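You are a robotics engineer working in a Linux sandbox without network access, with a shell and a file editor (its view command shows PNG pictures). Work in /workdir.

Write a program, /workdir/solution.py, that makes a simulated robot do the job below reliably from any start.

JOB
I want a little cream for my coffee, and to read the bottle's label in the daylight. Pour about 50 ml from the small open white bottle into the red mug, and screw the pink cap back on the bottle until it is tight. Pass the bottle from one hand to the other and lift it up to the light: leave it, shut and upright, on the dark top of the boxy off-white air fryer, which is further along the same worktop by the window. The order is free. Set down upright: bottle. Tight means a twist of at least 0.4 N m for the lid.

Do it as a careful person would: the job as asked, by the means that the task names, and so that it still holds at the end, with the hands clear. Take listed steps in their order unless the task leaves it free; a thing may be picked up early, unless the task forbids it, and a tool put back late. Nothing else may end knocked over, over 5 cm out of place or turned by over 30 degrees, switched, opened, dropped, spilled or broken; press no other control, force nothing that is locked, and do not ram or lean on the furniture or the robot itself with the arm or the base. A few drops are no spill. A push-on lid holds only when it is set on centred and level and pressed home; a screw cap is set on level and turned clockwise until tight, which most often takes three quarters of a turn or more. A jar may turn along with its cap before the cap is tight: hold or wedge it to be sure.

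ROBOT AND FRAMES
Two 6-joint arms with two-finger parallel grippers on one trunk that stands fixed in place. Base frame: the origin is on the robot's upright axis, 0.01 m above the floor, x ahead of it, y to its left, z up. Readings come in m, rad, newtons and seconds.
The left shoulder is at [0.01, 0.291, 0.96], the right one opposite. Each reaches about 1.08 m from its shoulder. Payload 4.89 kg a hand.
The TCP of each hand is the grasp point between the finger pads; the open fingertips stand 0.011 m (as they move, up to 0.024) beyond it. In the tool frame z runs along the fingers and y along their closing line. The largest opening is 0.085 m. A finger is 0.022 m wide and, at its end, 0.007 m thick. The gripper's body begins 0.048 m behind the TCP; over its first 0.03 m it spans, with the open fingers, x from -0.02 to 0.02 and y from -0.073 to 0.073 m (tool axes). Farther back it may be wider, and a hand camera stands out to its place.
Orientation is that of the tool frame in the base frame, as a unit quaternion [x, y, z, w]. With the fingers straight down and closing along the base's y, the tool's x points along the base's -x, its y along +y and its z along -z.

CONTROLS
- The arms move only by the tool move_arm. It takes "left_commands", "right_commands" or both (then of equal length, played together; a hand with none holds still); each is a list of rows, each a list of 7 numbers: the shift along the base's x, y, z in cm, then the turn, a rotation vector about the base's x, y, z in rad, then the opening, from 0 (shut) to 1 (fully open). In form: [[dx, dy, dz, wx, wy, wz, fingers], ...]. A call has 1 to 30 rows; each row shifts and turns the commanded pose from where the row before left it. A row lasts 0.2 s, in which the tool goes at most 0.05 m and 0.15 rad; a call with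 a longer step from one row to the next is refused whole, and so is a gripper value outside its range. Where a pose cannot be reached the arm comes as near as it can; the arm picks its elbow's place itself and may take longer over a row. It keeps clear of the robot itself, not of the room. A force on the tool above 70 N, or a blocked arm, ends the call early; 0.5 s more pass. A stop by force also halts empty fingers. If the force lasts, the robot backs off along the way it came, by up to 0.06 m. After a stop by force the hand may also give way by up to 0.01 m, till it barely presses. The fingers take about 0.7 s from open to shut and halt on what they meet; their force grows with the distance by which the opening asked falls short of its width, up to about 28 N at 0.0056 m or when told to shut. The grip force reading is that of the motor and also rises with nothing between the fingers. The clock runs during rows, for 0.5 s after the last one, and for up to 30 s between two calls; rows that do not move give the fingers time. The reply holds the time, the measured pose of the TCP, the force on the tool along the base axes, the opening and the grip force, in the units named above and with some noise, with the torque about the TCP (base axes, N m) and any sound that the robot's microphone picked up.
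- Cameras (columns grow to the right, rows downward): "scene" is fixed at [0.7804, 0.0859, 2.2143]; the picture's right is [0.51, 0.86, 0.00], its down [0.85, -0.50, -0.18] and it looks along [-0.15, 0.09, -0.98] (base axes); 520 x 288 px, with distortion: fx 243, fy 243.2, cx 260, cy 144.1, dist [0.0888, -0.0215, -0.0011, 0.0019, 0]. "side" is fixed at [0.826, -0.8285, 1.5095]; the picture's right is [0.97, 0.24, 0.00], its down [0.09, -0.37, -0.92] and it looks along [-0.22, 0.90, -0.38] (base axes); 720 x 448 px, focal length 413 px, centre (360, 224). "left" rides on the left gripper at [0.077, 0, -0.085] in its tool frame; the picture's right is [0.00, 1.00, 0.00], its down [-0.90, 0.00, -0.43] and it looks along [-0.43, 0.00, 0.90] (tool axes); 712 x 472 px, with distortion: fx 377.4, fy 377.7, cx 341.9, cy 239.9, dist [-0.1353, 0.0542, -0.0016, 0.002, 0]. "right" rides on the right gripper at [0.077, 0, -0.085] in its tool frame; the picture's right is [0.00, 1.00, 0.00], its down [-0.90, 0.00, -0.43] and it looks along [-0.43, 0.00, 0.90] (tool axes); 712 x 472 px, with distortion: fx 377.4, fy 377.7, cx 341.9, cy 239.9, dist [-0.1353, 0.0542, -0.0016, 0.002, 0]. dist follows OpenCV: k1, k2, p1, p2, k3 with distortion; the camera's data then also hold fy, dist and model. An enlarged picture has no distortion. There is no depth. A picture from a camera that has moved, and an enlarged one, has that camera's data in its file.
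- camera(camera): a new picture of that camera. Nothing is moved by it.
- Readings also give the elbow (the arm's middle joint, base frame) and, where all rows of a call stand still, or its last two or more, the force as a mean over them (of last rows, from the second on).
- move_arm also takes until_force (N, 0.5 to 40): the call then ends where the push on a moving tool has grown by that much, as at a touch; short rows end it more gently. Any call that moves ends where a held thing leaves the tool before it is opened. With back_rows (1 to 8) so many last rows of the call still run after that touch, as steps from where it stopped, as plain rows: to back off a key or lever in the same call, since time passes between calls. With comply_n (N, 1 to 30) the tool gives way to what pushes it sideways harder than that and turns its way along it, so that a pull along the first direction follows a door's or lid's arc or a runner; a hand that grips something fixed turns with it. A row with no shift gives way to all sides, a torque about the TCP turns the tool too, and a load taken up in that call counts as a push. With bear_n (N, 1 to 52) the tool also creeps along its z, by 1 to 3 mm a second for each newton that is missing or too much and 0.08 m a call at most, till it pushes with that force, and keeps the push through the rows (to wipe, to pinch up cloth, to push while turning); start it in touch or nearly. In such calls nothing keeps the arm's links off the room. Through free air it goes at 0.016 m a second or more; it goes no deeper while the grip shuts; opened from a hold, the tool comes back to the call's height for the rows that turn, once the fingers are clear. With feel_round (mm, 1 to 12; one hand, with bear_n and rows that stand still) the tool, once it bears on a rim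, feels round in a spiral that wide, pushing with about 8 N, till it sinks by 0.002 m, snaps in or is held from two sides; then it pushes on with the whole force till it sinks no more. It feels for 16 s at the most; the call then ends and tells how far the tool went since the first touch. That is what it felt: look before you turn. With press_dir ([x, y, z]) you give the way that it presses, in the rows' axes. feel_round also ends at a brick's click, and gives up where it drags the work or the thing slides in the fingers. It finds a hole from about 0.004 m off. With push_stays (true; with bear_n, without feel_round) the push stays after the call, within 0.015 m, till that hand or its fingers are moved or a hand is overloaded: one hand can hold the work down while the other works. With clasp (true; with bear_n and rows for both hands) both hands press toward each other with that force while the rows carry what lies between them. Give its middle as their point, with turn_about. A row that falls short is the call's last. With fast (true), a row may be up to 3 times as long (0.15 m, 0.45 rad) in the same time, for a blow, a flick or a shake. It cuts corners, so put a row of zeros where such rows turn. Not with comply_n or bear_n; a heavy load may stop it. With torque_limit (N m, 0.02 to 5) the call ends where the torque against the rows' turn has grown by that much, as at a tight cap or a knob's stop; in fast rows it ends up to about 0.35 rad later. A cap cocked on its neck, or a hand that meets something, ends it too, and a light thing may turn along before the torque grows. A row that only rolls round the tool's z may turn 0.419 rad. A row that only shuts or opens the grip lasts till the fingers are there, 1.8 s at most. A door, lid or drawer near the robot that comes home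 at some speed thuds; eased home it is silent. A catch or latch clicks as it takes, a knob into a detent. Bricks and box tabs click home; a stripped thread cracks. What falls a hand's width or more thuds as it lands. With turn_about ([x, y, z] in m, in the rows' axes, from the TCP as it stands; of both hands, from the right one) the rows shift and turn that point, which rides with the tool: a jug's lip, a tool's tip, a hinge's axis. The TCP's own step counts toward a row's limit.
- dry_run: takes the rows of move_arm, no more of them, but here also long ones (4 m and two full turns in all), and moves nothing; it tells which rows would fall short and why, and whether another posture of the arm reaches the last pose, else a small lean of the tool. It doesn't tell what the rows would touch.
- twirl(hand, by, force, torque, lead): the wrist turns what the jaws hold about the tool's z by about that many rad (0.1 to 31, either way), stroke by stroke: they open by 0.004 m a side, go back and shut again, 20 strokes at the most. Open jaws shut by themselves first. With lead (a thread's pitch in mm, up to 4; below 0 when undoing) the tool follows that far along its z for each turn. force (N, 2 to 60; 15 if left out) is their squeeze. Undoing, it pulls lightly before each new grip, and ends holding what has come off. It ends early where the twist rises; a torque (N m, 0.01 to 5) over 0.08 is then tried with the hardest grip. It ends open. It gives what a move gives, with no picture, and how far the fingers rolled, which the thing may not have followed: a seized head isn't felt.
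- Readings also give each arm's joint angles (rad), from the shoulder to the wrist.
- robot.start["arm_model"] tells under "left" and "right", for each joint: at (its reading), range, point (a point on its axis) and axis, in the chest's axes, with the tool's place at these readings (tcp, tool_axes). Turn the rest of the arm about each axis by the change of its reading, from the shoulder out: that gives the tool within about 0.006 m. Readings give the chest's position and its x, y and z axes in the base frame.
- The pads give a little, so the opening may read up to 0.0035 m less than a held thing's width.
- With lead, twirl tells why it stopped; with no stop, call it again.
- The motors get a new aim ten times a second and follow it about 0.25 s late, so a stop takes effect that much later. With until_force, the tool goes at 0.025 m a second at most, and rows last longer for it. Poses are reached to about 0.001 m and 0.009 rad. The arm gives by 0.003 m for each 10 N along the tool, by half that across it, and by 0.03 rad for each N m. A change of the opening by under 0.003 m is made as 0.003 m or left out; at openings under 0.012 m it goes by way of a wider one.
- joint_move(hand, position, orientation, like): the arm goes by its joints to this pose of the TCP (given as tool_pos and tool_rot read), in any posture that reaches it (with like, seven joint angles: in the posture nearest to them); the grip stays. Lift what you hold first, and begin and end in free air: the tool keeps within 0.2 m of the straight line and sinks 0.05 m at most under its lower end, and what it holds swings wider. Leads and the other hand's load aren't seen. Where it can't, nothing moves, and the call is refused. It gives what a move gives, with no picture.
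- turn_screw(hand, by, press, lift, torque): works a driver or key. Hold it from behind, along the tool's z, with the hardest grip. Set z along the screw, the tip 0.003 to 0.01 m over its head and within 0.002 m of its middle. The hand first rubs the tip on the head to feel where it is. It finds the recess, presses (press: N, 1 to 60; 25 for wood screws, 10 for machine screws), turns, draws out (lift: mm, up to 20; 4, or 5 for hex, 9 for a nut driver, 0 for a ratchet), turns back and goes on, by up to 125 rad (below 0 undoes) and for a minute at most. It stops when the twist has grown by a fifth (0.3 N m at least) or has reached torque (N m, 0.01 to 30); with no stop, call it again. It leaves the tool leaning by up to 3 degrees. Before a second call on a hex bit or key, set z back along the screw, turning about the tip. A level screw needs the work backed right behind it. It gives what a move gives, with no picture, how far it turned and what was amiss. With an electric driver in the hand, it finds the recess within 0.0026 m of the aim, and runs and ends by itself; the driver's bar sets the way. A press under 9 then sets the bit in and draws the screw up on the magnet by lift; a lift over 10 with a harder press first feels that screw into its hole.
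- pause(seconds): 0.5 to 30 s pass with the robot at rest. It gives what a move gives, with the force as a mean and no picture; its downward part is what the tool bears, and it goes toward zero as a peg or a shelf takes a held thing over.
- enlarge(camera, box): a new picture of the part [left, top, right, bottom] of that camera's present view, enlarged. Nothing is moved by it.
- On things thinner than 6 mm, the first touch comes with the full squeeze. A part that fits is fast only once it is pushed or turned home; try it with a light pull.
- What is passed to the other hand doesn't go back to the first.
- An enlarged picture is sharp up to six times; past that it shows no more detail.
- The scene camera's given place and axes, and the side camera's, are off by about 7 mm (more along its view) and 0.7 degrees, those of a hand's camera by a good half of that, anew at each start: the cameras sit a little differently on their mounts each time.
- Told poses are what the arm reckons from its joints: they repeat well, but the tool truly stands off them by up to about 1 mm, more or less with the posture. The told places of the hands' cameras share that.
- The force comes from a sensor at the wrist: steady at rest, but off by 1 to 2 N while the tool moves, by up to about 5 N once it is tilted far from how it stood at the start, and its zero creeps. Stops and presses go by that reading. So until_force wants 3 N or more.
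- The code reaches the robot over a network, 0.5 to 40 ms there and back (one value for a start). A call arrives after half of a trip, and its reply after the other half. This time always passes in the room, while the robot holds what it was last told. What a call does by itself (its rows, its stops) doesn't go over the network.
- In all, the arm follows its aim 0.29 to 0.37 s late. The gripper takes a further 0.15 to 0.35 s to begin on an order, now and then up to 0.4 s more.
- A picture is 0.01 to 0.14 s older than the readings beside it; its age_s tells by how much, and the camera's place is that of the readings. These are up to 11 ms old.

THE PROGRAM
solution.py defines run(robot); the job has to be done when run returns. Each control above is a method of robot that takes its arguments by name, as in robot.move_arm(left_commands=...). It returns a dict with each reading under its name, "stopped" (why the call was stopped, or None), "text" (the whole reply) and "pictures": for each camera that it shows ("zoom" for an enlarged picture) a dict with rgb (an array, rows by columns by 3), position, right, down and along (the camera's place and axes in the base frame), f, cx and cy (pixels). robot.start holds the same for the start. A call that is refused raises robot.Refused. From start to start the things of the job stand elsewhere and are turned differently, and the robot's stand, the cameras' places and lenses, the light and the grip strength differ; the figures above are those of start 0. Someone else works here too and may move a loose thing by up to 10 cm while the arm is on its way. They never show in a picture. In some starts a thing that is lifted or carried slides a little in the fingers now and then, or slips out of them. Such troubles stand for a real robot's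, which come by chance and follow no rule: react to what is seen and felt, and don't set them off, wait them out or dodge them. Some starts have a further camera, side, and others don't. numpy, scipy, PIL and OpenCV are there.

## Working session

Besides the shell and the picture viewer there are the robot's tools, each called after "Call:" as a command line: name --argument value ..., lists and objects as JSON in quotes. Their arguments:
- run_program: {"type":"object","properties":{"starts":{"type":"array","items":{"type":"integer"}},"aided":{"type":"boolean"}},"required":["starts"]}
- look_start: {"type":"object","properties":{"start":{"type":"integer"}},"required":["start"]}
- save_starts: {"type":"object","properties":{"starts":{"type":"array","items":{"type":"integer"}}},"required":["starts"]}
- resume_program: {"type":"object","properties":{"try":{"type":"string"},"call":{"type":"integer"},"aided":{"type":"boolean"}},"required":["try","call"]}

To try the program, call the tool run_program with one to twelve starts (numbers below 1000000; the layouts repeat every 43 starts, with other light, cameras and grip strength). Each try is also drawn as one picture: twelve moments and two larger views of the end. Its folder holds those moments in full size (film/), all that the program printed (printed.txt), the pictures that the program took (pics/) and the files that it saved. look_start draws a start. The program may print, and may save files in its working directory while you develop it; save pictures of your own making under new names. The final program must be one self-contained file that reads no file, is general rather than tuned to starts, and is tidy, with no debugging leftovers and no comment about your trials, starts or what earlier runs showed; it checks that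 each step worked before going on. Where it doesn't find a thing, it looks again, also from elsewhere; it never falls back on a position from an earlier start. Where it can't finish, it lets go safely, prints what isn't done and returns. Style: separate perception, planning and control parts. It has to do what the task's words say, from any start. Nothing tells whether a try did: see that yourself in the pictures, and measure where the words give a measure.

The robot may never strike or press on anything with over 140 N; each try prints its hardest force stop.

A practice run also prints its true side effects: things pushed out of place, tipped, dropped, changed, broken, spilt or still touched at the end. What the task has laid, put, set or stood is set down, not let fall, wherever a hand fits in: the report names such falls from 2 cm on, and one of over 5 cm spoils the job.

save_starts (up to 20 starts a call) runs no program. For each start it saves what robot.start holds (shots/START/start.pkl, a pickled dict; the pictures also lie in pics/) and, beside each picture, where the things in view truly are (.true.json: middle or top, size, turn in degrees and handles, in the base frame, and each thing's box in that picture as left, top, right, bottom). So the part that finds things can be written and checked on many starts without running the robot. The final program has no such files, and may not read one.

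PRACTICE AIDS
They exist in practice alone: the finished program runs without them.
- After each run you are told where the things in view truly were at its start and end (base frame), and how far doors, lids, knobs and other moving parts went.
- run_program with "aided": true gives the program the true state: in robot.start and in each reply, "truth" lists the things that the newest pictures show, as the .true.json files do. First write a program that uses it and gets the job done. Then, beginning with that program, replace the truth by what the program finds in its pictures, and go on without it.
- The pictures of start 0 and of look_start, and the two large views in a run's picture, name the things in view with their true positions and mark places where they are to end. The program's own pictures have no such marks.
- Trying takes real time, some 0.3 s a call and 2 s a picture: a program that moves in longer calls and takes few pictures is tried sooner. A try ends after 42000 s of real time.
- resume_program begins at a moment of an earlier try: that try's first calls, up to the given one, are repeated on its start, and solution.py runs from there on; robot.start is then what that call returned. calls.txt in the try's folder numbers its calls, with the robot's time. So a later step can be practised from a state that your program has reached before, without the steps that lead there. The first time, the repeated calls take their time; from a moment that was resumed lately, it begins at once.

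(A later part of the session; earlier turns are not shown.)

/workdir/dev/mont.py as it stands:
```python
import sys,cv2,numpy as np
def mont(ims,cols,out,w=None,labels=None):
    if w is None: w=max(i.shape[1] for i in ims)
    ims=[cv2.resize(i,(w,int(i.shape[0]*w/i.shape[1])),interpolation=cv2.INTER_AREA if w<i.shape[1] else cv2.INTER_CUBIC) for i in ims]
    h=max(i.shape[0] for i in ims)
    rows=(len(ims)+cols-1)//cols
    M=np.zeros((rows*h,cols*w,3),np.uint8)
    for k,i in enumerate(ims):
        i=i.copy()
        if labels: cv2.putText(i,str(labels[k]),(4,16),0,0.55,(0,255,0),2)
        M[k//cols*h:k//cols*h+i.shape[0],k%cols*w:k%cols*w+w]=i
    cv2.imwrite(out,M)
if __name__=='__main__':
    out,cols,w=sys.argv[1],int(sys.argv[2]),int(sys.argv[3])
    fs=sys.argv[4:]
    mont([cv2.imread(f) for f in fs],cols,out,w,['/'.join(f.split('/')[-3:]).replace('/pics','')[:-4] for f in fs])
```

```bash
cd /workdir && cat dev/parts/p4a.py dev/parts/p4b.py dev/dbg.py dev/e10.py
```

```text
# ======================================================================================
# Control: the hands, and the steps of the job
# ======================================================================================

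SEEN = 0.5  # the least quality of a sighting that is believed


class Trouble(Exception):
    """A step did not work."""


class Hand:
    """One hand: its readings, its moves and its camera."""

    def __init__(self, robot, readings, side, room):
        self.robot, self.readings, self.side = robot, readings, side
        self.plan = Planner(Arm(robot.start, side), room)
        self.opening = 1.0
        self.mount_error = np.zeros(6)
        self.held = None  # the pose of what it holds, in the tool's frame

    def reading(self, name):
        return np.array(self.readings[f"{self.side}_{name}"], float)

    @property
    def tool(self):
        return pose(self.reading("tool_pos"), Rotation.from_quat(self.reading("tool_rot")).as_matrix())

    @property
    def load(self):
        return self.tool @ self.held

    @property
    def posture(self):
        return DOWNWARD if self.reading("joint angles")[5] > 0 else SIDEWAYS

    def grips(self, radius):
        return self.opening == 0 and -0.006 < self.reading("finger_gap") - 2 * radius < 0.003

    def call(self, control, **arguments):
        """Use a control and keep its readings; gives the reason if it was stopped."""
        try:
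            reply = getattr(self.robot, control)(**arguments)
        except self.robot.Refused as refusal:
            raise Trouble(f"the robot refused a {control} call: {refusal}") from None
        self.readings.update(reply)
        return reply.get("stopped")

    def play(self, tools, **options):
        """Go to each pose in one row; gives the reason if that was stopped."""
        steps = [difference(start, end) for start, end in zip([self.tool, *tools], tools)]
        rows = [[*(100 * shift).tolist(), *rotvec.tolist(), self.opening] for shift, rotvec in steps]
        for first in range(0, len(rows), 30):
            stopped = self.call("move_arm", **{f"{self.side}_commands": rows[first:first + 30]}, **options)
            if stopped:
                return stopped
        return None

    def go(self, *way, step=0.035, angle=0.12):
        """Go through free air along straight lines, and make sure of having arrived."""
        tools = [self.tool]
        for end in way:
            tools += between(tools[-1], end, step, angle)
        stopped = self.play(tools[1:])
        shift, rotvec = difference(self.tool, way[-1])
        if stopped or np.linalg.norm(shift) > 0.006 or np.linalg.norm(rotvec) > 0.05:
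            raise Trouble(f"the {self.side} hand did not arrive: {stopped or 'the pose is out of its reach'}")

    def fingers(self, gap):
        self.opening = min(gap / FULL_GAP, 1.0)
        self.play([self.tool] * 2)

    def settled(self, name):
        """The force or the torque, at rest."""
        self.call("pause", seconds=0.5)
        return self.reading(name)

    def rest(self, posture=None):
        """Go to the resting pose, and there change to the wrist posture asked for."""
        self.go(self.plan.rest(self.posture))
        if posture not in (None, self.posture):
            tool = self.plan.rest(posture)
            stopped = self.call("joint_move", hand=self.side, position=tool[:3, 3].tolist(),
                                orientation=Rotation.from_matrix(tool[:3, :3]).as_quat().tolist(),
                                like=self.plan.arm.solve(tool, posture)[0].tolist())
            if stopped or self.posture != posture:
                raise Trouble(f"the {self.side} wrist did not turn over")

    def look(self):
        self.call("camera", camera=self.side)
        return Picture(self.readings["pictures"][self.side]).mounted(self.mount_error)

    def look_closer(self, picture, point, radius):
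        """An enlarged picture of the surroundings of a point."""
        middle, half = picture.project(point), radius * picture.scale_at(point)
        low = np.clip(middle - half, 0, picture.size - 60)
        high = np.clip(middle + half, low + 60, picture.size)
        self.call("enlarge", camera=self.side, box=[int(edge) for edge in (*low, *high)])
        return Picture(self.readings["pictures"]["zoom"]).mounted(self.mount_error)

    def views(self, target, distance, azimuth, directions):
        """Pictures of a target from each (aside, elevation, roll) in degrees that the arm can manage."""
        for aside, elevation, roll in np.multiply(directions, DEG):
            tool = self.plan.view(target, distance, azimuth + aside, elevation, roll)
            if tool is not None:
                if self.posture != DOWNWARD or self.plan.cost([self.tool, tool], DOWNWARD) > 5:
                    self.rest(DOWNWARD)
                self.go(tool, step=0.045, angle=0.14)
                yield self.look()


class Job:
    """The steps of the job. The right hand is on the mug's side, the left one on the fryer's."""

    def __init__(self, robot):
        readings = dict(robot.start)
        self.room = Room()
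        self.right, self.left = (Hand(robot, readings, side, self.room) for side in ("right", "left"))
        self.holder = None  # the hand that has the bottle

    # ---- finding the things

    def locate_fryer(self):
        room, hand = self.room, self.left
        for bearing in np.array([15, -25, 50, 0, -40]) * DEG:
            lookout = 0.82 * heading(bearing) + (room.height + 0.22) * UP
            for picture in hand.views(lookout, 0.55, bearing, [(-8, 38, 180)]):
                sighting = find_fryer(picture, room.height)
                if sighting.quality > 0.75:
                    room.fryer = sighting.frame
                    hand.rest()
                    return
        raise Trouble("the air fryer was not found")

    def survey(self):
        """Find bottle, cap and mug, measure the worktop and the camera's mount, and map what else is there."""
        room, hand = self.room, self.right
        lookouts = [0.76 * heading(bearing * DEG) + room.height * UP for bearing in (-14, -55, 15, -35, -14, -70)]
        for lookout in ([] if room.mug is None else [room.mug[:3, 3]]) + lookouts:
            for overview in hand.views(lookout + 0.05 * UP, 0.56, azimuth_of(lookout) + 6 * DEG, [(0, 54, 180)]):
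                sightings = [find_anywhere(overview, outline, room.height) for outline in LOOSE_THINGS]
                places = [sighting.frame[:3, 3] for sighting in sightings if sighting.quality > 0.8 * SEEN]
                if places and self.survey_closely((np.min(places, axis=0) + np.max(places, axis=0)) / 2, overview):
                    return
        raise Trouble("the bottle, its cap and the mug were not all found")

    def survey_closely(self, middle, overview):
        room, hand = self.room, self.right
        pictures = list(hand.views(middle + 0.05 * UP, 0.38, azimuth_of(middle) + 10 * DEG,
                                   [(-20, 50, 260), (0, 32, 180), (25, 70, 100)]))
        sightings = [(picture, outline, find_anywhere(picture, outline, room.height))
                     for picture in pictures for outline in LOOSE_THINGS]
        error, frames = calibrate([entry for entry in sightings if entry[2].quality > SEEN], room.height)
        if len(frames) < len(LOOSE_THINGS) or len(pictures) < 2:
            return False
        hand.mount_error = error
        pictures = [picture.mounted(error) for picture in (overview, *pictures)]
        room.furnish(frames[bottle_outline], frames[cap_outline], turned_by_handle(pictures, frames[mug_outline]),
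                     *map_worktop(pictures, frames[bottle_outline][:3, 3]))
        return True

    # ---- the bottle in the hand

    def pick_bottle(self, hand):
        """Grasp the bottle and lift it clear, starting over if it has been moved or slips."""
        room = self.room
        for _ in range(5):
            grasp = hand.plan.bottle_grasp(room.bottle)
            if grasp is None:
                raise Trouble("the bottle is out of reach")
            hand.opening = grasp.gap / FULL_GAP
            hand.rest(SIDEWAYS)
            hand.go(stand_off(grasp.tool, 1.5), stand_off(grasp.tool))
            if self.close_in(hand, inverse(room.bottle) @ grasp.tool) and self.lift_off(hand, grasp.gap):
                return
            hand.go(stand_off(grasp.tool, 1.5))
            self.survey()
        raise Trouble("the bottle could not be picked up")

    def close_in(self, hand, grip):
        """Bring the open fingers round the bottle in stages; False if it is not where it was."""
        for share in (0.6, 0.0, None):
            sighting = find_near(hand.look(), bottle_outline, self.room.bottle, 0.012)
            if sighting.quality < 0.8 * SEEN:
                return False
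            self.room.bottle = pose((*sighting.frame[:2, 3], self.room.height))
            if share is not None:
                hand.go(stand_off(self.room.bottle @ grip, share), step=0.015)
        return np.linalg.norm(difference(hand.tool, self.room.bottle @ grip)[0]) < 0.005

    def lift_off(self, hand, gap):
        grasp = hand.tool
        hand.fingers(0.0)
        hand.held, self.holder = inverse(grasp) @ self.room.bottle, hand
        for height in (0.015, CARRY_HEIGHT):
            hand.go(shifted(grasp, height * UP), step=0.015)
            self.check_hold()
        self.room.bottle = None
        return True

    def check_hold(self, picture=None):
        """See how the bottle sits in the fingers now."""
        hand = self.holder
        sighting = find_held(picture or hand.look(), hand.tool, hand.held)
        if sighting.quality > 0.6 * SEEN:
            hand.held = inverse(hand.tool) @ sighting.frame



# ---- development logging (not part of the final program)
import pickle as _pk, time as _tm, traceback as _tb
_S={'n':0,'t':0,'truth':{},'call':0}
def LOG(*a):
    with open('log.txt','a') as f: print(f"[{_S['call']}|{_S['t']:.1f}]",*a,file=f)
def _f(x):
    if isinstance(x,Sighting): return f"q={x.quality:.2f} {_f(x.frame)}"
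    if isinstance(x,np.ndarray) and x.shape==(4,4): return f"{np.round(x[:3,3]*1000,1).tolist()} z{np.round(x[:3,2],3).tolist()}"
    if isinstance(x,np.ndarray): return str(np.round(x,4).tolist()) if x.size<12 else str(x.shape)
    if isinstance(x,float): return f"{x:.4f}"
    if isinstance(x,(tuple,list)): return '('+', '.join(_f(v) for v in x[:6])+')'
    if isinstance(x,dict): return _f(list(x.values()))
    if callable(x): return getattr(x,'__name__','')[:-8]
    return x.side if isinstance(x,Hand) else '' if isinstance(x,(Picture,Job)) else str(x)
def _wrap(fn,name,enter=False):
    def w(*a,**k):
        if enter: LOG('>>',name)
        try: r=fn(*a,**k)
        except Trouble as e: LOG('!!',name,e);raise
        if not enter or r is not None: LOG(name,*[_f(v) for v in a if callable(v)],'->',_f(r))
        return r
    return w
for _n in list(globals()):
    if _n.startswith(('find_','gauge_')) and _n!='find_anywhere' or _n=='calibrate': globals()[_n]=_wrap(globals()[_n],_n)
for _c in [v for k,v in list(globals().items()) if k in ('Job','Pouring','Capping','Scout')]:
    for _n,_v in list(vars(_c).items()):
        if callable(_v) and not _n.startswith('_') and _n not in('check_hold',): setattr(_c,_n,_wrap(_v,_n,True))
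_call=Hand.call
def _lc(self,control,**a):
    _S['call']+=1;r=_call(self,control,**a);R=self.readings;_S['t']=R['time_s']
    if r: LOG('STOP',self.side,control,r)
    if control in('camera','enlarge'):
        k='zoom' if control=='enlarge' else a['camera'];pc=R['pictures'][k];n=f"x{_S['call']:03d}_{a['camera']}{'Z'*(k=='zoom')}"
        cv2.imwrite(n+'.png',np.asarray(pc['rgb'])[:,:,::-1])
        _pk.dump(dict(cam={k:v for k,v in pc.items() if k!='rgb'},reply={k:v for k,v in R.items() if k not in('pictures','arm_model')},error=self.mount_error,held=self.held,tool=self.tool,room={k:v for k,v in vars(self.plan.room).items() if k not in('clutter','bare')}),open(n+'.pkl','wb'))
    for t in R.get('truth',[]):
        if t['name'] in('cream bottle','lid','red mug') and control in('camera','enlarge','pause'):
            v=(t['centre'],t['tilt'])
            if _S['truth'].get(t['name'])!=v: _S['truth'][t['name']]=v;LOG('   T',t['name'],*v)
    if control=='pause' or set(a)-{'left_commands','right_commands','camera','box','hand','position','orientation','like'}:
        LOG('   F',self.side,control,R[self.side+'_tool_pos'],R[self.side+'_force'],R[self.side+'_torque'],R[self.side+'_finger_gap'],R[self.side+'_joint angles'][6])
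    return r
Hand.call=_lc
def run(robot):
    j=Job(robot);h=j.right;h.rest();j.locate_fryer();j.survey();j.pick_bottle(h);room=j.room
    P=h.plan.pour(h.tool,h.held);LOG('pour',azimuth_of(P.toward)/DEG,P.hand_azimuth/DEG)
    h.go(*[P.tool(room.mug,h.held,t*DEG,True) for t in (0,28,55)])
    pic=h.look();j.check_hold(pic);s=find_near(pic,mug_outline,room.mug,.03)
    if s.quality<.3:return
    h.go(P.tool(room.mug,h.held,62*DEG),step=.015);pic=h.look();j.check_hold(pic);s=find_near(pic,mug_outline,room.mug,.01)
    def F(): h.call('pause',seconds=.5);return h.readings['time_s'],h.reading('mean force')[2]
    tot=0;t=64;rate=0;tl=None
    for i in range(50):
        if rate<2.5:
            t+=2;h.go(P.tool(room.mug,h.held,t*DEG));a=F()
            if tl: tot+=rate*(a[0]-tl)
        else:a=b
        if rate or i%4==0:pic=h.look();h.look_closer(pic,room.mug[:3,3]+.05*UP,.06);j.check_hold(pic)
        F();b=F();r=(b[1]-a[1])*101/(b[0]-a[0]);rate=r if r>1.2 or tot>5 else 0;tot+=rate*(b[0]-a[0]);tl=b[0]
        LOG('POUR',t,round(r,1),round(tot,1),b[1])
        if tot>48 or t>96:break
    h.go(P.tool(room.mug,h.held,(t-14)*DEG))
    for i in range(2):pic=h.look();h.look_closer(pic,room.mug[:3,3]+.05*UP,.06);h.call('pause',seconds=2)
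    h.go(P.tool(room.mug,h.held,55*DEG,True));pic=h.look();h.look_closer(pic,room.mug[:3,3]+.05*UP,.06)
```

View /workdir/start0/pics/000_side.png

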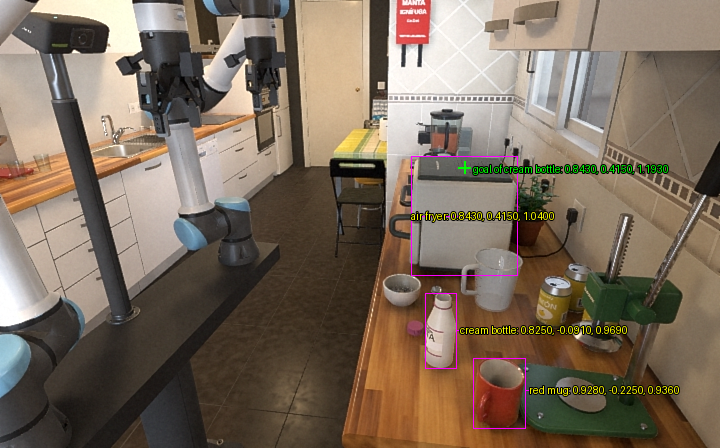

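```bash
cd /workdir && cat dev/util.py dev/t_plan.py dev/t_gauge.py dev/t_cal.py; cat dev/e7.py dev/e8.py; cat runs/014_start431/log.txt | head -80; ls runs/014_start431
```

```text
import sys,glob,pickle,cv2,numpy as np
from mont import mont
def parts(*names):
    g={}
    exec(compile(''.join(open(f'/workdir/dev/parts/{n}.py').read() for n in names),'parts','exec'),g);return g
def load(f):
    d=pickle.load(open(f[:-3]+'pkl','rb'));d['cam']['rgb']=cv2.imread(f)[:,:,::-1];return d
def truth(d,name):
    for t in d['reply'].get('truth',[]):
        if t['name']==name:return t
def foot(t):
    p=np.array([*t['centre'][:2],t['foot_top_z'][0]])
    if t['name']=='red mug':
        h=np.array(t['handles'][0][:2])-p[:2];p[:2]-=h/np.linalg.norm(h)*.016
    return p
def draw(g,pic,items,k=2,im=None,reach=.0015):
    if im is None: im=cv2.resize(pic.rgb[:,:,::-1].astype(np.uint8),None,fx=k,fy=k,interpolation=cv2.INTER_CUBIC)
    for o,fr in items:
        t=g['trace'](pic,o,fr,reach);px=pic.project(g['carry'](fr,t.points))
        for p,q,f in zip(px,t.pixels,t.found):
            cv2.circle(im,tuple(int(v) for v in p*k),1,(0,255,0) if f else (255,0,0),-1)
            if f: cv2.line(im,tuple(int(v) for v in p*k),tuple(int(v) for v in (p+(q-p)*5)*k),(0,255,255),1)
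    return im
from util import *
import time
g=parts('p1','p2a','p2b','p3a','p3b');globals().update({k:v for k,v in g.items() if not k.startswith('__')})
S=pickle.load(open('shots/0/start.pkl','rb'))
oc=g['cheapest']
def ch(o):
    o=list(o);b=oc(o)
    for p,pl,c in o:
        if pl is b: ch.c=round(c(pl),2)
    return b
g['cheapest']=ch
for run in sorted(glob.glob('runs/013_*')):
    D=[load(f) for f in sorted(glob.glob(run+'/x*.png')) if 'lol' not in f];T={}
    for d in D+[load(f) for f in glob.glob(run+'/x*lol?.png')]:
        for t in d['reply']['truth']:T[t['name']]=t
    e,F=pickle.load(open(run+'/cal.pk','rb'));room=Room();room.bottle,room.mug,room.cap=F.values();room.height=room.mug[2,3]
    t=T['air fryer'];room.fryer=pose(foot(t),turn(UP*(t['yaw']+90)*DEG));t0=time.time()
    PP=[Picture(d['cam']).mounted(e) for d in D];room.clutter,room.bare=map_worktop(PP,room.bottle[:3,3]);room.mug=turned_by_handle(PP,room.mug);room.remove(room.mug,.085);room.remove(room.bottle,.05);he=round((azimuth_of(room.mug[:3,0])/DEG-T['red mug']['yaw']+90+180)%360-180)
    R,L=Planner(Arm(S,'right'),room),Planner(Arm(S,'left'),room)
    az=lambda T:round(azimuth_of(T[:3,2])/DEG)
    G,gap=R.bottle_grasp(room.bottle);out=[run[-3:],he,gap,'G',az(G),round(-np.arcsin(G[2,2])/DEG),ch.c];held=inverse(G)@room.bottle
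    room.remove(room.bottle,.075);room.bottle=None
    P=R.pour(shifted(G,.15*UP),held);out+=['P',round(azimuth_of(P.toward)/DEG),round(P.hand_azimuth/DEG),ch.c]
    M=R.meeting(held,L);out+=['M',M[:2,3],ch.c];tk=L.take(M,held)
    C=R.cap_grasp(room.cap);out+=['C',round(azimuth_of(-C[:3,0])/DEG),ch.c]
    W=L.onto_fryer(tk,inverse(tk)@M);out+=['F',None if W is None else (az(W[-1]),carry(inverse(room.fryer),W[-1][:3,3]).round(2)[:2],ch.c)]
    print(*out,'edge',np.percentile(carry(inverse(room.fryer),room.bare)[:,0],1).round(3),f'{time.time()-t0:.1f}s')
for p in (R,L):
    for po in (1,-1): q,_=p.arm.solve(p.rest(po),po);print(q.round(2),p.arm.strain(q))
from util import *
import time
src=''.join(open(f'/workdir/dev/parts/{n}.py').read() for n in('p1','p2a','p2b')).replace("    if line.max() < ","    globals()['LINE']=line\n    if line.max() < ");exec(src)
for run in sorted(glob.glob(sys.argv[1])):
    out=[]
    for f in sorted(glob.glob(run+'/x*right.png')):
        d=load(f)
        if d['held'] is None or lean(d['tool']@d['held'])<.8:continue
        t0=time.process_time();p=Picture(d['cam']).mounted(d['error']);s=refine(p,mug_outline,d['room']['mug'],(.005,.005,.001,0,0,0),.005);v=gauge_cream(p,s.frame);t1=time.process_time()
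        L=LINE.copy();k=L.argmax();L[max(0,k-12):k+12]=0
        out.append(f"{lean(d['tool']@d['held'])/DEG:.0f}:{-1 if v is None else v:.0f}({LINE.max():.2f}/{L.max():.2f})")
    find_held(p,d['tool'],d['held']) if d['held'] is not None else 0
    print(run[-3:],*out,f'{t1-t0:.2f} {time.process_time()-t1:.2f}')
from util import *
g=parts('p1','p2a','p2b');globals().update({k:v for k,v in g.items() if not k.startswith('__')})
O={'cream bottle':bottle_outline,'red mug':mug_outline,'lid':cap_outline}
for run in sorted(glob.glob(sys.argv[1])):
    D=[load(f) for f in sorted(glob.glob(run+'/x*right.png'))[:9]];P=[Picture(d['cam']) for d in D]
    T={n:foot(truth(d,n)) for d in D[:4] for n in O if truth(d,n)}
    S=[[(p,o,s) for n,o in O.items() for s in [find_near(p,o,pose(T[n]),.02,.005)] if s.quality>.5] for p in P[:7]]
    for use in ((1,2,3),(0,1,2,3),(0,1,2,3,4),(0,1,2,3,4,5,6)):
        e,F=calibrate(sum((S[k] for k in use),[]),.9)
        d=D[8];s=find_held(P[8].mounted(e),d['tool'],d['held']);H=inverse(d['tool'])@s.frame
        c=find_near(P[6].mounted(e),bottle_outline,pose(T['cream bottle']),.01)
        print(run[-3:],len(use),(e*1000).round(1),[((F[o][:3,3]-T[n])*1000).round(1) for n,o in O.items() if F][:1],'close',((c.frame[:3,3]-T['cream bottle'])*1000).round(1),'hand y',(carry(H,UP*.078)*1000).round(1)[1],(carry(H,UP*.15)*1000).round(1)[1])
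def run(robot):
    b=Bot(robot);S=robot.start
    sc=S['pictures']['scene']
    B=np.array(thing(S,'cream bottle')['centre']);M=np.array(thing(S,'red mug')['centre']);F=np.array(thing(S,'air fryer')['centre'])
    tz=thing(S,'red mug')['foot_top_z'][0];a0=D(thing(S,'air fryer')['yaw']+90)
    b.pic('scene','scz',boxat(sc,(B+M)/2,.27))
    print('grip',b.grip('right',0)['right_grip_force'],b.grip('left',0)['left_grip_force']);b.grip('right',1);b.grip('left',1)
    c=(B+M)/2;c[2]=tz+.05
    def view(c,az,el,dist,roll):
        R=frame(az,el,roll)@rotm([0,1,0],.445-.15)
        pos=c-frame(az,el)[:,2]*dist
        return pos-R@[.077,0,-.085],R
    V=[(0,35,.4,0),(25,55,.38,70),(-25,50,.38,-70),(0,25,.3,0)]
    for i,(az,el,dist,roll) in enumerate(V):
        p,R=view(c,a0+D(az),D(el),dist,D(roll));print(p,b.k['right'].ik(p,R,-1))
        if i==0:b.jm('right',p,R,-1)
        else:b.move('right',p,R)
        r,pc=b.pic('right',f'v{i}')
        if abs(B[0]-.825)<.001:
            b.pic('right',f'v{i}b',boxat(pc,B,.085));b.pic('right',f'v{i}n',boxat(pc,B+UP*.07,.03));b.pic('right',f'v{i}m',boxat(pc,M,.065));b.pic('right',f'v{i}c',boxat(pc,thing(r,'lid')['centre'],.03))
    h='left' if abs(a0)<.5 else 'right'
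    p,R=view(F+UP*.12,a0,D(38),.45,0);b.jm(h,p,R,-1);b.pic(h,'fry')
    if abs(B[0]-.825)<.001:
        p,R=view(M,a0+D(10),D(65),.26,0);b.move('right',p,R);r,pc=b.pic('right','in');b.pic('right','inm',boxat(pc,M+UP*.02,.065))
        b.move('right',[.7,-.15,1.2],frame(D(35),0))
        p,R=view(np.array([.6,-.22,1.2]),D(-55),D(15),.55,0);b.jm('left',p,R,-1)
        r,pc=b.pic('left','g');b.pic('left','g1',boxat(pc,[.59,-.227,1.22],.13))
        b.move('right',[.7,-.15,1.2],frame(D(35),0,D(105)));b.pic('left','g2',boxat(pc,[.59,-.227,1.22],.13))
        b.move('right',[.7,-.15,1.2],frame(D(35),0,D(15)));b.pic('left','g3',boxat(pc,[.59,-.227,1.22],.13))
def run(robot):
    b=Bot(robot);S=robot.start
    B=np.array(thing(S,'cream bottle')['centre']);tz=thing(S,'red mug')['foot_top_z'][0];B0=np.array([.58,0,1.238])
    def lg(tag,r,h='right'):
        t=thing(r,'cream bottle');l=thing(r,'lid');mm=lambda p:np.round((np.array(p)-B0)*1000).astype(int).tolist()
        print(tag,r['right_grip_force'],r['left_grip_force'],'F',r[h+'_force'],'Tz',r[h+'_torque'][2],r['left_torque'][2],'q6',r[h+'_joint angles'][6],'B',mm(np.array(t['centre'])+[0,0,.079]),t['tilt'],t['yaw'],'L',mm(l['centre']),l.get('yaw'),[e[:60] for e in extra(r)])
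    r=b.jm('right',[B[0]-.22,B[1]+.05,tz+.25],frame(0,.6),-1)
    r,pc=b.pic('right','r1');C=np.array(thing(r,'lid')['centre'])
    R0=frame(0 if B[0]>.8 else D(-52),D(10));H=.075;P=np.array([B[0],B[1],tz+H])
    b.move('right',P-R0[:,2]*.12,R0);b.move('right',P,R0,v=.02)
    b.grip('right',0);b.move('right',P+UP*.015,R0,v=.005);b.move('right',P+UP*.15,R0,v=.02)
    X=np.array([.58,0,1.08])
    lg('ho',b.move('right',X+UP*H,frame(D(65),D(10)),v=.03))
    RL=frame(D(-65),D(15));pL=np.array(thing(b.last,'cream bottle')['centre'])-UP*.042
    b.jm('left',pL-RL[:,2]*.14,RL,-1);b.move('left',pL,RL,v=.015);b.grip('left',0);b.grip('right',1)
    p,R=b.pose('right');lg('rout',b.move('right',p-R[:,2]*.12,R,v=.02))
    b.move('right',[.55,-.3,1.2],frame(D(10),D(30)))
    r=b.jm('right',[C[0]-.08,C[1]-.08,tz+.2],down(0),1)
    r=b.move('right',[C[0],C[1],tz+.08],down(0),g=.65);r,_=b.pic('right','c');C=np.array(thing(r,'lid')['centre'])
    b.move('right',[C[0],C[1],tz+.05],down(0),v=.01);b.move('right',[C[0],C[1],tz+.0235],down(0),v=.004)
    b.grip('right',0);b.move('right',[C[0],C[1],tz+.08],down(0),v=.01);b.move('right',[.66,-.17,1.3],down(0))
    B=np.array(thing(b.last,'cream bottle')['centre']);B0=B+[0,0,.079]
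    R=down(D(170));r=b.move('right',B0+UP*.05,R);off=np.array(thing(r,'lid')['centre'])-r['right_tool_pos'];print(off)
    r,pc=b.pic('right','over');b.pic('right','overz',boxat(pc,B0,.05))
    for dz in (12,9,7,5,3,1,-1,-2,-3,-4):
        r=b.move('right',B0+[0,0,dz/1000]-off,R,v=.003)
        if r['right_force'][2]>3:break
    lg(dz,r);n=0
    for i in range(40):
        r=b.call('move_arm',right_commands=[[0,0,-.01,0,0,-.2 if n==0 else -.07,0]]*2)
        n+=abs(r['right_torque'][2])>.2
        if n or i%4==0:lg('turn',r)
        if n>7:break
        if r['right_joint angles'][6]>2.4: b.grip('right',.6);b.call('move_arm',right_commands=[[0,0,0,0,0,.314,.6]]*10);b.grip('right',0)
    r,pc=b.pic('right','tight')
[1|2.0] >> locate_fryer
[3|3.4]    T cream bottle [0.876, -0.047, 0.989] 0
[3|3.4]    T red mug [0.771, -0.229, 0.956] 0
[3|3.4] find_fryer -> q=0.89 [865.5, 449.4, 918.6] z[0.0, 0.0, 1.0]
[4|5.7] >> survey
[6|7.3] >> survey_closely
[8|10.8]    T lid [0.798, 0.029, 0.918] 0
[12|17.3] calibrate -> ([-0.0028, 0.0009, 0.0044, 0.0015, 0.0187, 0.0013], ([877.6, -46.3, 909.2] z[0.0, 0.0, 1.0], [799.8, 29.2, 909.2] z[0.0, 0.0, 1.0], [757.1, -228.1, 909.2] z[0.0, 0.0, 1.0]))
[12|17.3] survey_closely -> True
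[12|17.3] >> pick_bottle
[15|30.0] >> close_in
[16|30.0] find_near bottle -> q=0.95 [876.6, -42.9, 910.1] z[0.0, 0.0, 1.0]
[18|31.2] find_near bottle -> q=0.96 [876.5, -43.0, 910.3] z[0.0, 0.0, 1.0]
[20|32.9] find_near bottle -> q=0.95 [876.3, -42.8, 910.1] z[0.0, 0.0, 1.0]
[20|32.9] close_in -> True
[20|32.9] >> lift_off
[23|36.1]    T cream bottle [0.876, -0.044, 1.004] 0
[23|36.1] find_held -> q=0.88 [878.4, -41.1, 925.4] z[-0.006, 0.006, 1.0]
[25|38.2]    T cream bottle [0.875, -0.044, 1.109] 0
[25|38.2] find_held -> q=0.97 [876.3, -41.0, 1030.1] z[0.001, 0.004, 1.0]
[25|38.2] lift_off -> True
[25|38.2] pour -59.592097935317845 -4.5920979353178435
[27|42.2]    T cream bottle [0.717, -0.167, 1.087] 55
[27|42.2] find_held -> q=0.93 [686.2, -108.0, 1042.3] z[0.414, -0.706, 0.574]
[27|42.2] find_near mug -> q=0.89 [757.2, -224.9, 909.6] z[0.0, 0.0, 1.0]
[29|43.7]    T cream bottle [0.716, -0.165, 1.028] 62
[29|43.7] find_held -> q=0.95 [682.7, -101.6, 991.1] z[0.446, -0.762, 0.47]
[29|43.7] find_near mug -> q=0.50 [757.0, -224.9, 909.6] z[0.0, 0.0, 1.0]
[31|45.7]    T cream bottle [0.716, -0.163, 1.027] 66
[31|45.7]    F right pause [0.7154, -0.1595, 1.0265] [0.1, -3.5, -2.8] [0.28, -0.06, 0.36] 0.0591 0.986
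[33|45.7] find_held -> q=0.93 [681.0, -97.5, 995.8] z[0.461, -0.787, 0.41]
[34|46.9]    F right pause [0.7154, -0.1595, 1.0265] [0.4, -3.3, -2.8] [0.26, -0.03, 0.35] 0.0591 0.986
[35|47.9]    F right pause [0.7155, -0.1595, 1.0265] [0.3, -3.4, -2.7] [0.26, -0.03, 0.35] 0.0591 0.986
[35|47.9] POUR 66 0.5 0.0 -2.7
[37|49.7]    T cream bottle [0.715, -0.164, 1.026] 68
[37|49.7]    F right pause [0.7148, -0.16, 1.0249] [0.4, -3.5, -2.5] [0.27, 0.0, 0.38] 0.0591 1.0
[38|50.7]    F right pause [0.7148, -0.1601, 1.0249] [0.4, -3.5, -2.4] [0.27, 0.0, 0.37] 0.0591 1.0
[39|51.7]    F right pause [0.7148, -0.1601, 1.0249] [0.3, -3.4, -2.6] [0.27, -0.03, 0.35] 0.0591 1.0
[39|51.7] POUR 68 -0.5 0.0 -2.51
[41|53.5]    T cream bottle [0.715, -0.163, 1.026] 70
[41|53.5]    F right pause [0.7149, -0.159, 1.0252] [0.4, -3.5, -2.6] [0.28, -0.02, 0.37] 0.0591 1.03
[42|54.5]    F right pause [0.7149, -0.159, 1.0252] [0.4, -3.4, -2.6] [0.28, -0.02, 0.36] 0.0591 1.03
[43|55.5]    F right pause [0.7149, -0.159, 1.0252] [0.4, -3.5, -2.2] [0.25, 0.03, 0.37] 0.0591 1.03
[43|55.5] POUR 70 1.0 0.0 -2.46
[45|57.3]    T cream bottle [0.715, -0.163, 1.025] 72
[45|57.3]    F right pause [0.7146, -0.1593, 1.0244] [0.6, -3.1, -2.6] [0.25, 0.02, 0.34] 0.0591 1.045
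[46|58.3]    F right pause [0.7146, -0.1593, 1.0244] [0.6, -3.0, -2.5] [0.24, 0.02, 0.33] 0.0591 1.045
[47|59.4]    F right pause [0.7146, -0.1593, 1.0244] [0.4, -2.8, -2.6] [0.22, 0.0, 0.31] 0.0591 1.045
[47|59.4] POUR 72 -3.4 0.0 -2.65
[49|61.1]    T cream bottle [0.714, -0.161, 1.026] 74
[49|61.1]    F right pause [0.7141, -0.1574, 1.0251] [0.3, -3.5, -2.4] [0.28, -0.01, 0.35] 0.0591 1.073
[51|61.1] find_held -> q=0.95 [678.1, -92.4, 1004.4] z[0.483, -0.831, 0.276]
[52|62.4]    F right pause [0.7141, -0.1574, 1.025] [0.1, -3.2, -2.7] [0.27, -0.06, 0.31] 0.0591 1.073
[53|63.4]    F right pause [0.7141, -0.1574, 1.025] [0.2, -3.4, -2.4] [0.27, -0.02, 0.34] 0.0591 1.073
[53|63.4] POUR 74 3.1 7.1 -2.51
[55|63.4] find_held -> q=0.95 [678.0, -92.4, 1004.5] z[0.483, -0.831, 0.275]
[56|64.6]    F right pause [0.7141, -0.1574, 1.0251] [0.1, -3.3, -2.8] [0.28, -0.07, 0.32] 0.0591 1.073
[57|65.6]    F right pause [0.7141, -0.1574, 1.0251] [0.3, -3.3, -2.6] [0.28, -0.04, 0.34] 0.0591 1.073
[57|65.6] POUR 74 -2.3 2.0 -2.56
[59|67.4]    T cream bottle [0.715, -0.162, 1.026] 76
[59|67.4]    F right pause [0.714, -0.1581, 1.0248] [0.3, -3.0, -2.7] [0.25, -0.03, 0.29] 0.0591 1.086
[61|67.4] find_held -> q=0.95 [677.1, -92.8, 1007.1] z[0.494, -0.835, 0.243]
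[62|68.6]    F right pause [0.714, -0.1581, 1.0248] [0.3, -3.3, -2.7] [0.29, -0.02, 0.33] 0.0591 1.086
[63|69.6]    F right pause [0.714, -0.1581, 1.0248] [0.3, -3.2, -2.7] [0.28, -0.01, 0.32] 0.0591 1.086
[63|69.6] POUR 76 -2.8 -2.1 -2.74
[65|71.4]    T cream bottle [0.715, -0.162, 1.025] 78
[65|71.4]    F right pause [0.7143, -0.158, 1.0242] [0.5, -3.3, -2.1] [0.25, 0.04, 0.33] 0.0591 1.114
[66|72.4]    F right pause [0.7143, -0.158, 1.0242] [0.6, -3.4, -2.5] [0.28, 0.01, 0.35] 0.0591 1.114
[67|73.4]    F right pause [0.7143, -0.158, 1.0242] [0.3, -3.2, -2.5] [0.26, -0.02, 0.32] 0.0591 1.114
[67|73.4] POUR 78 -0.5 -2.1 -2.3
[69|75.2]    T cream bottle [0.715, -0.162, 1.026] 80
[69|75.2]    F right pause [0.714, -0.1584, 1.0258] [0.5, -3.6, -2.3] [0.3, 0.01, 0.35] 0.0591 1.122
[71|75.2] find_held -> q=0.95 [676.2, -92.3, 1013.6] z[0.505, -0.846, 0.172]
[72|76.4]    F right pause [0.714, -0.1584, 1.0258] [0.5, -3.5, -2.2] [0.28, 0.02, 0.34] 0.0591 1.122
[73|77.4]    F right pause [0.714, -0.1584, 1.0258] [0.6, -3.5, -2.2] [0.29, 0.03, 0.36] 0.0591 1.122
[73|77.4] POUR 80 5.0 9.0 -2.15
[75|77.4] find_held -> q=0.95 [676.2, -92.3, 1013.6] z[0.505, -0.846, 0.172]
[76|78.6]    F right pause [0.7139, -0.1584, 1.0257] [0.5, -3.4, -2.2] [0.28, 0.03, 0.33] 0.0591 1.122
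[77|79.6]    F right pause [0.7139, -0.1584, 1.0256] [0.8, -3.3, -2.0] [0.26, 0.07, 0.34] 0.0591 1.122
[77|79.6] POUR 80 0.9 11.0 -2.13
calls.txt
film
film.png
log.txt
pics
printed.txt
solution.py
x003_left.pkl
x003_left.png
x006_right.pkl
x006_right.png
x008_right.pkl
x008_right.png
x010_right.pkl
x010_right.png
x012_right.pkl
x012_right.png
x016_right.pkl
x016_right.png
x018_right.pkl
x018_right.png
x020_right.pkl
x020_right.png
x023_right.pkl
x023_right.png
x025_right.pkl
x025_right.png
x027_right.pkl
x027_right.png
x029_right.pkl
x029_right.png
x032_right.pkl
x032_right.png
x033_rightZ.pkl
x033_rightZ.png
x050_right.pkl
x050_right.png
x051_rightZ.pkl
x051_rightZ.png
x054_right.pkl
x054_right.png
x055_rightZ.pkl
x055_rightZ.png
x060_right.pkl
x060_right.png
x061_rightZ.pkl
x061_rightZ.png
x070_right.pkl
x070_right.png
x071_rightZ.pkl
x071_rightZ.png
x074_right.pkl
x074_right.png
x075_rightZ.pkl
x075_rightZ.png
x080_right.pkl
x080_right.png
x081_rightZ.pkl
x081_rightZ.png
x084_right.pkl
x084_right.png
x085_rightZ.pkl
x085_rightZ.png
x088_right.pkl
x088_right.png
x089_rightZ.pkl
x089_rightZ.png
x094_right.pkl
x094_right.png
x095_rightZ.pkl
x095_rightZ.png
x098_right.pkl
x098_right.png
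x099_rightZ.pkl
x099_rightZ.png
x103_right.pkl
x103_right.png
x104_rightZ.pkl
x104_rightZ.png
x106_right.pkl
x106_right.png
x107_rightZ.pkl
x107_rightZ.png
x110_right.pkl
x110_right.png
x111_rightZ.pkl
x111_rightZ.png
```

```bash
cd /workdir && python3 dev/t_gauge.py 'runs/014_*'; ls runs | tr '\n' ' '; echo; cat runs/012_start19/printed.txt | cut -c1-200 | head -50
```

```text
431 55:0(0.46/0.08) 62:0(0.69/0.11) 66:0(0.73/0.17) 74:0(0.68/0.17) 74:0(0.67/0.16) 76:0(0.50/0.12) 80:0(0.25/0.17) 80:0(0.26/0.21) 82:17(0.18/0.10) 82:29(0.74/0.11) 82:33(0.85/0.13) 84:39(0.41/0.10) 84:47(0.98/0.09) 70:55(0.69/0.23) 70:54(0.77/0.21) 55:48(0.35/0.11) 0.02 0.13
433 54:0(0.32/0.01) 62:0(0.60/0.17) 66:0(0.58/0.17) 74:0(0.46/0.19) 80:-1(0.13/0.10) 82:18(0.73/0.16) 82:29(0.56/0.15) 84:40(0.35/0.17) 84:45(0.64/0.17) 86:58(0.32/0.23) 72:72(0.76/0.06) 72:73(0.66/0.02) 55:72(0.30/0.03) 0.02 0.11
449 55:0(0.36/0.01) 62:0(0.74/0.16) 66:0(0.73/0.18) 74:0(0.61/0.12) 80:13(0.78/0.20) 82:22(0.70/0.10) 82:27(0.79/0.10) 84:44(0.50/0.21) 84:54(0.43/0.08) 86:66(0.85/0.08) 72:78(0.30/0.09) 72:77(0.33/0.07) 55:79(0.18/0.04) 0.02 0.12
463 55:0(0.36/0.02) 62:0(0.62/0.18) 66:0(0.62/0.17) 74:0(0.59/0.17) 76:0(0.50/0.16) 78:0(0.47/0.20) 80:0(0.21/0.05) 80:7(0.81/0.23) 82:21(0.42/0.09) 82:25(0.98/0.09) 82:31(0.92/0.15) 84:44(0.79/0.09) 70:53(1.00/0.12) 70:54(0.99/0.11) 55:51(0.55/0.05) 0.02 0.12
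004_start0 005_start0 005_start10 005_start18 006_start10 007_start10 008_start10 009_start10 010_start10 011_start0 011_start101 011_start19 011_start2 011_start202 011_start303 011_start4 011_start6 012_start19 012_start202 013_start431 013_start433 013_start436 013_start437 013_start439 013_start442 013_start445 013_start449 013_start453 013_start458 013_start463 013_start469 014_start431 014_start433 014_start449 014_start463 
```

```bash
cd /workdir && python3 dev/mont.py /tmp/m.png 3 530 runs/014_start431/x016_right.png runs/014_start431/x023_right.png runs/014_start431/x027_right.png runs/014_start431/x074_right.png runs/014_start431/x098_right.png runs/014_start431/x106_right.png
```

```text
(no output)
```

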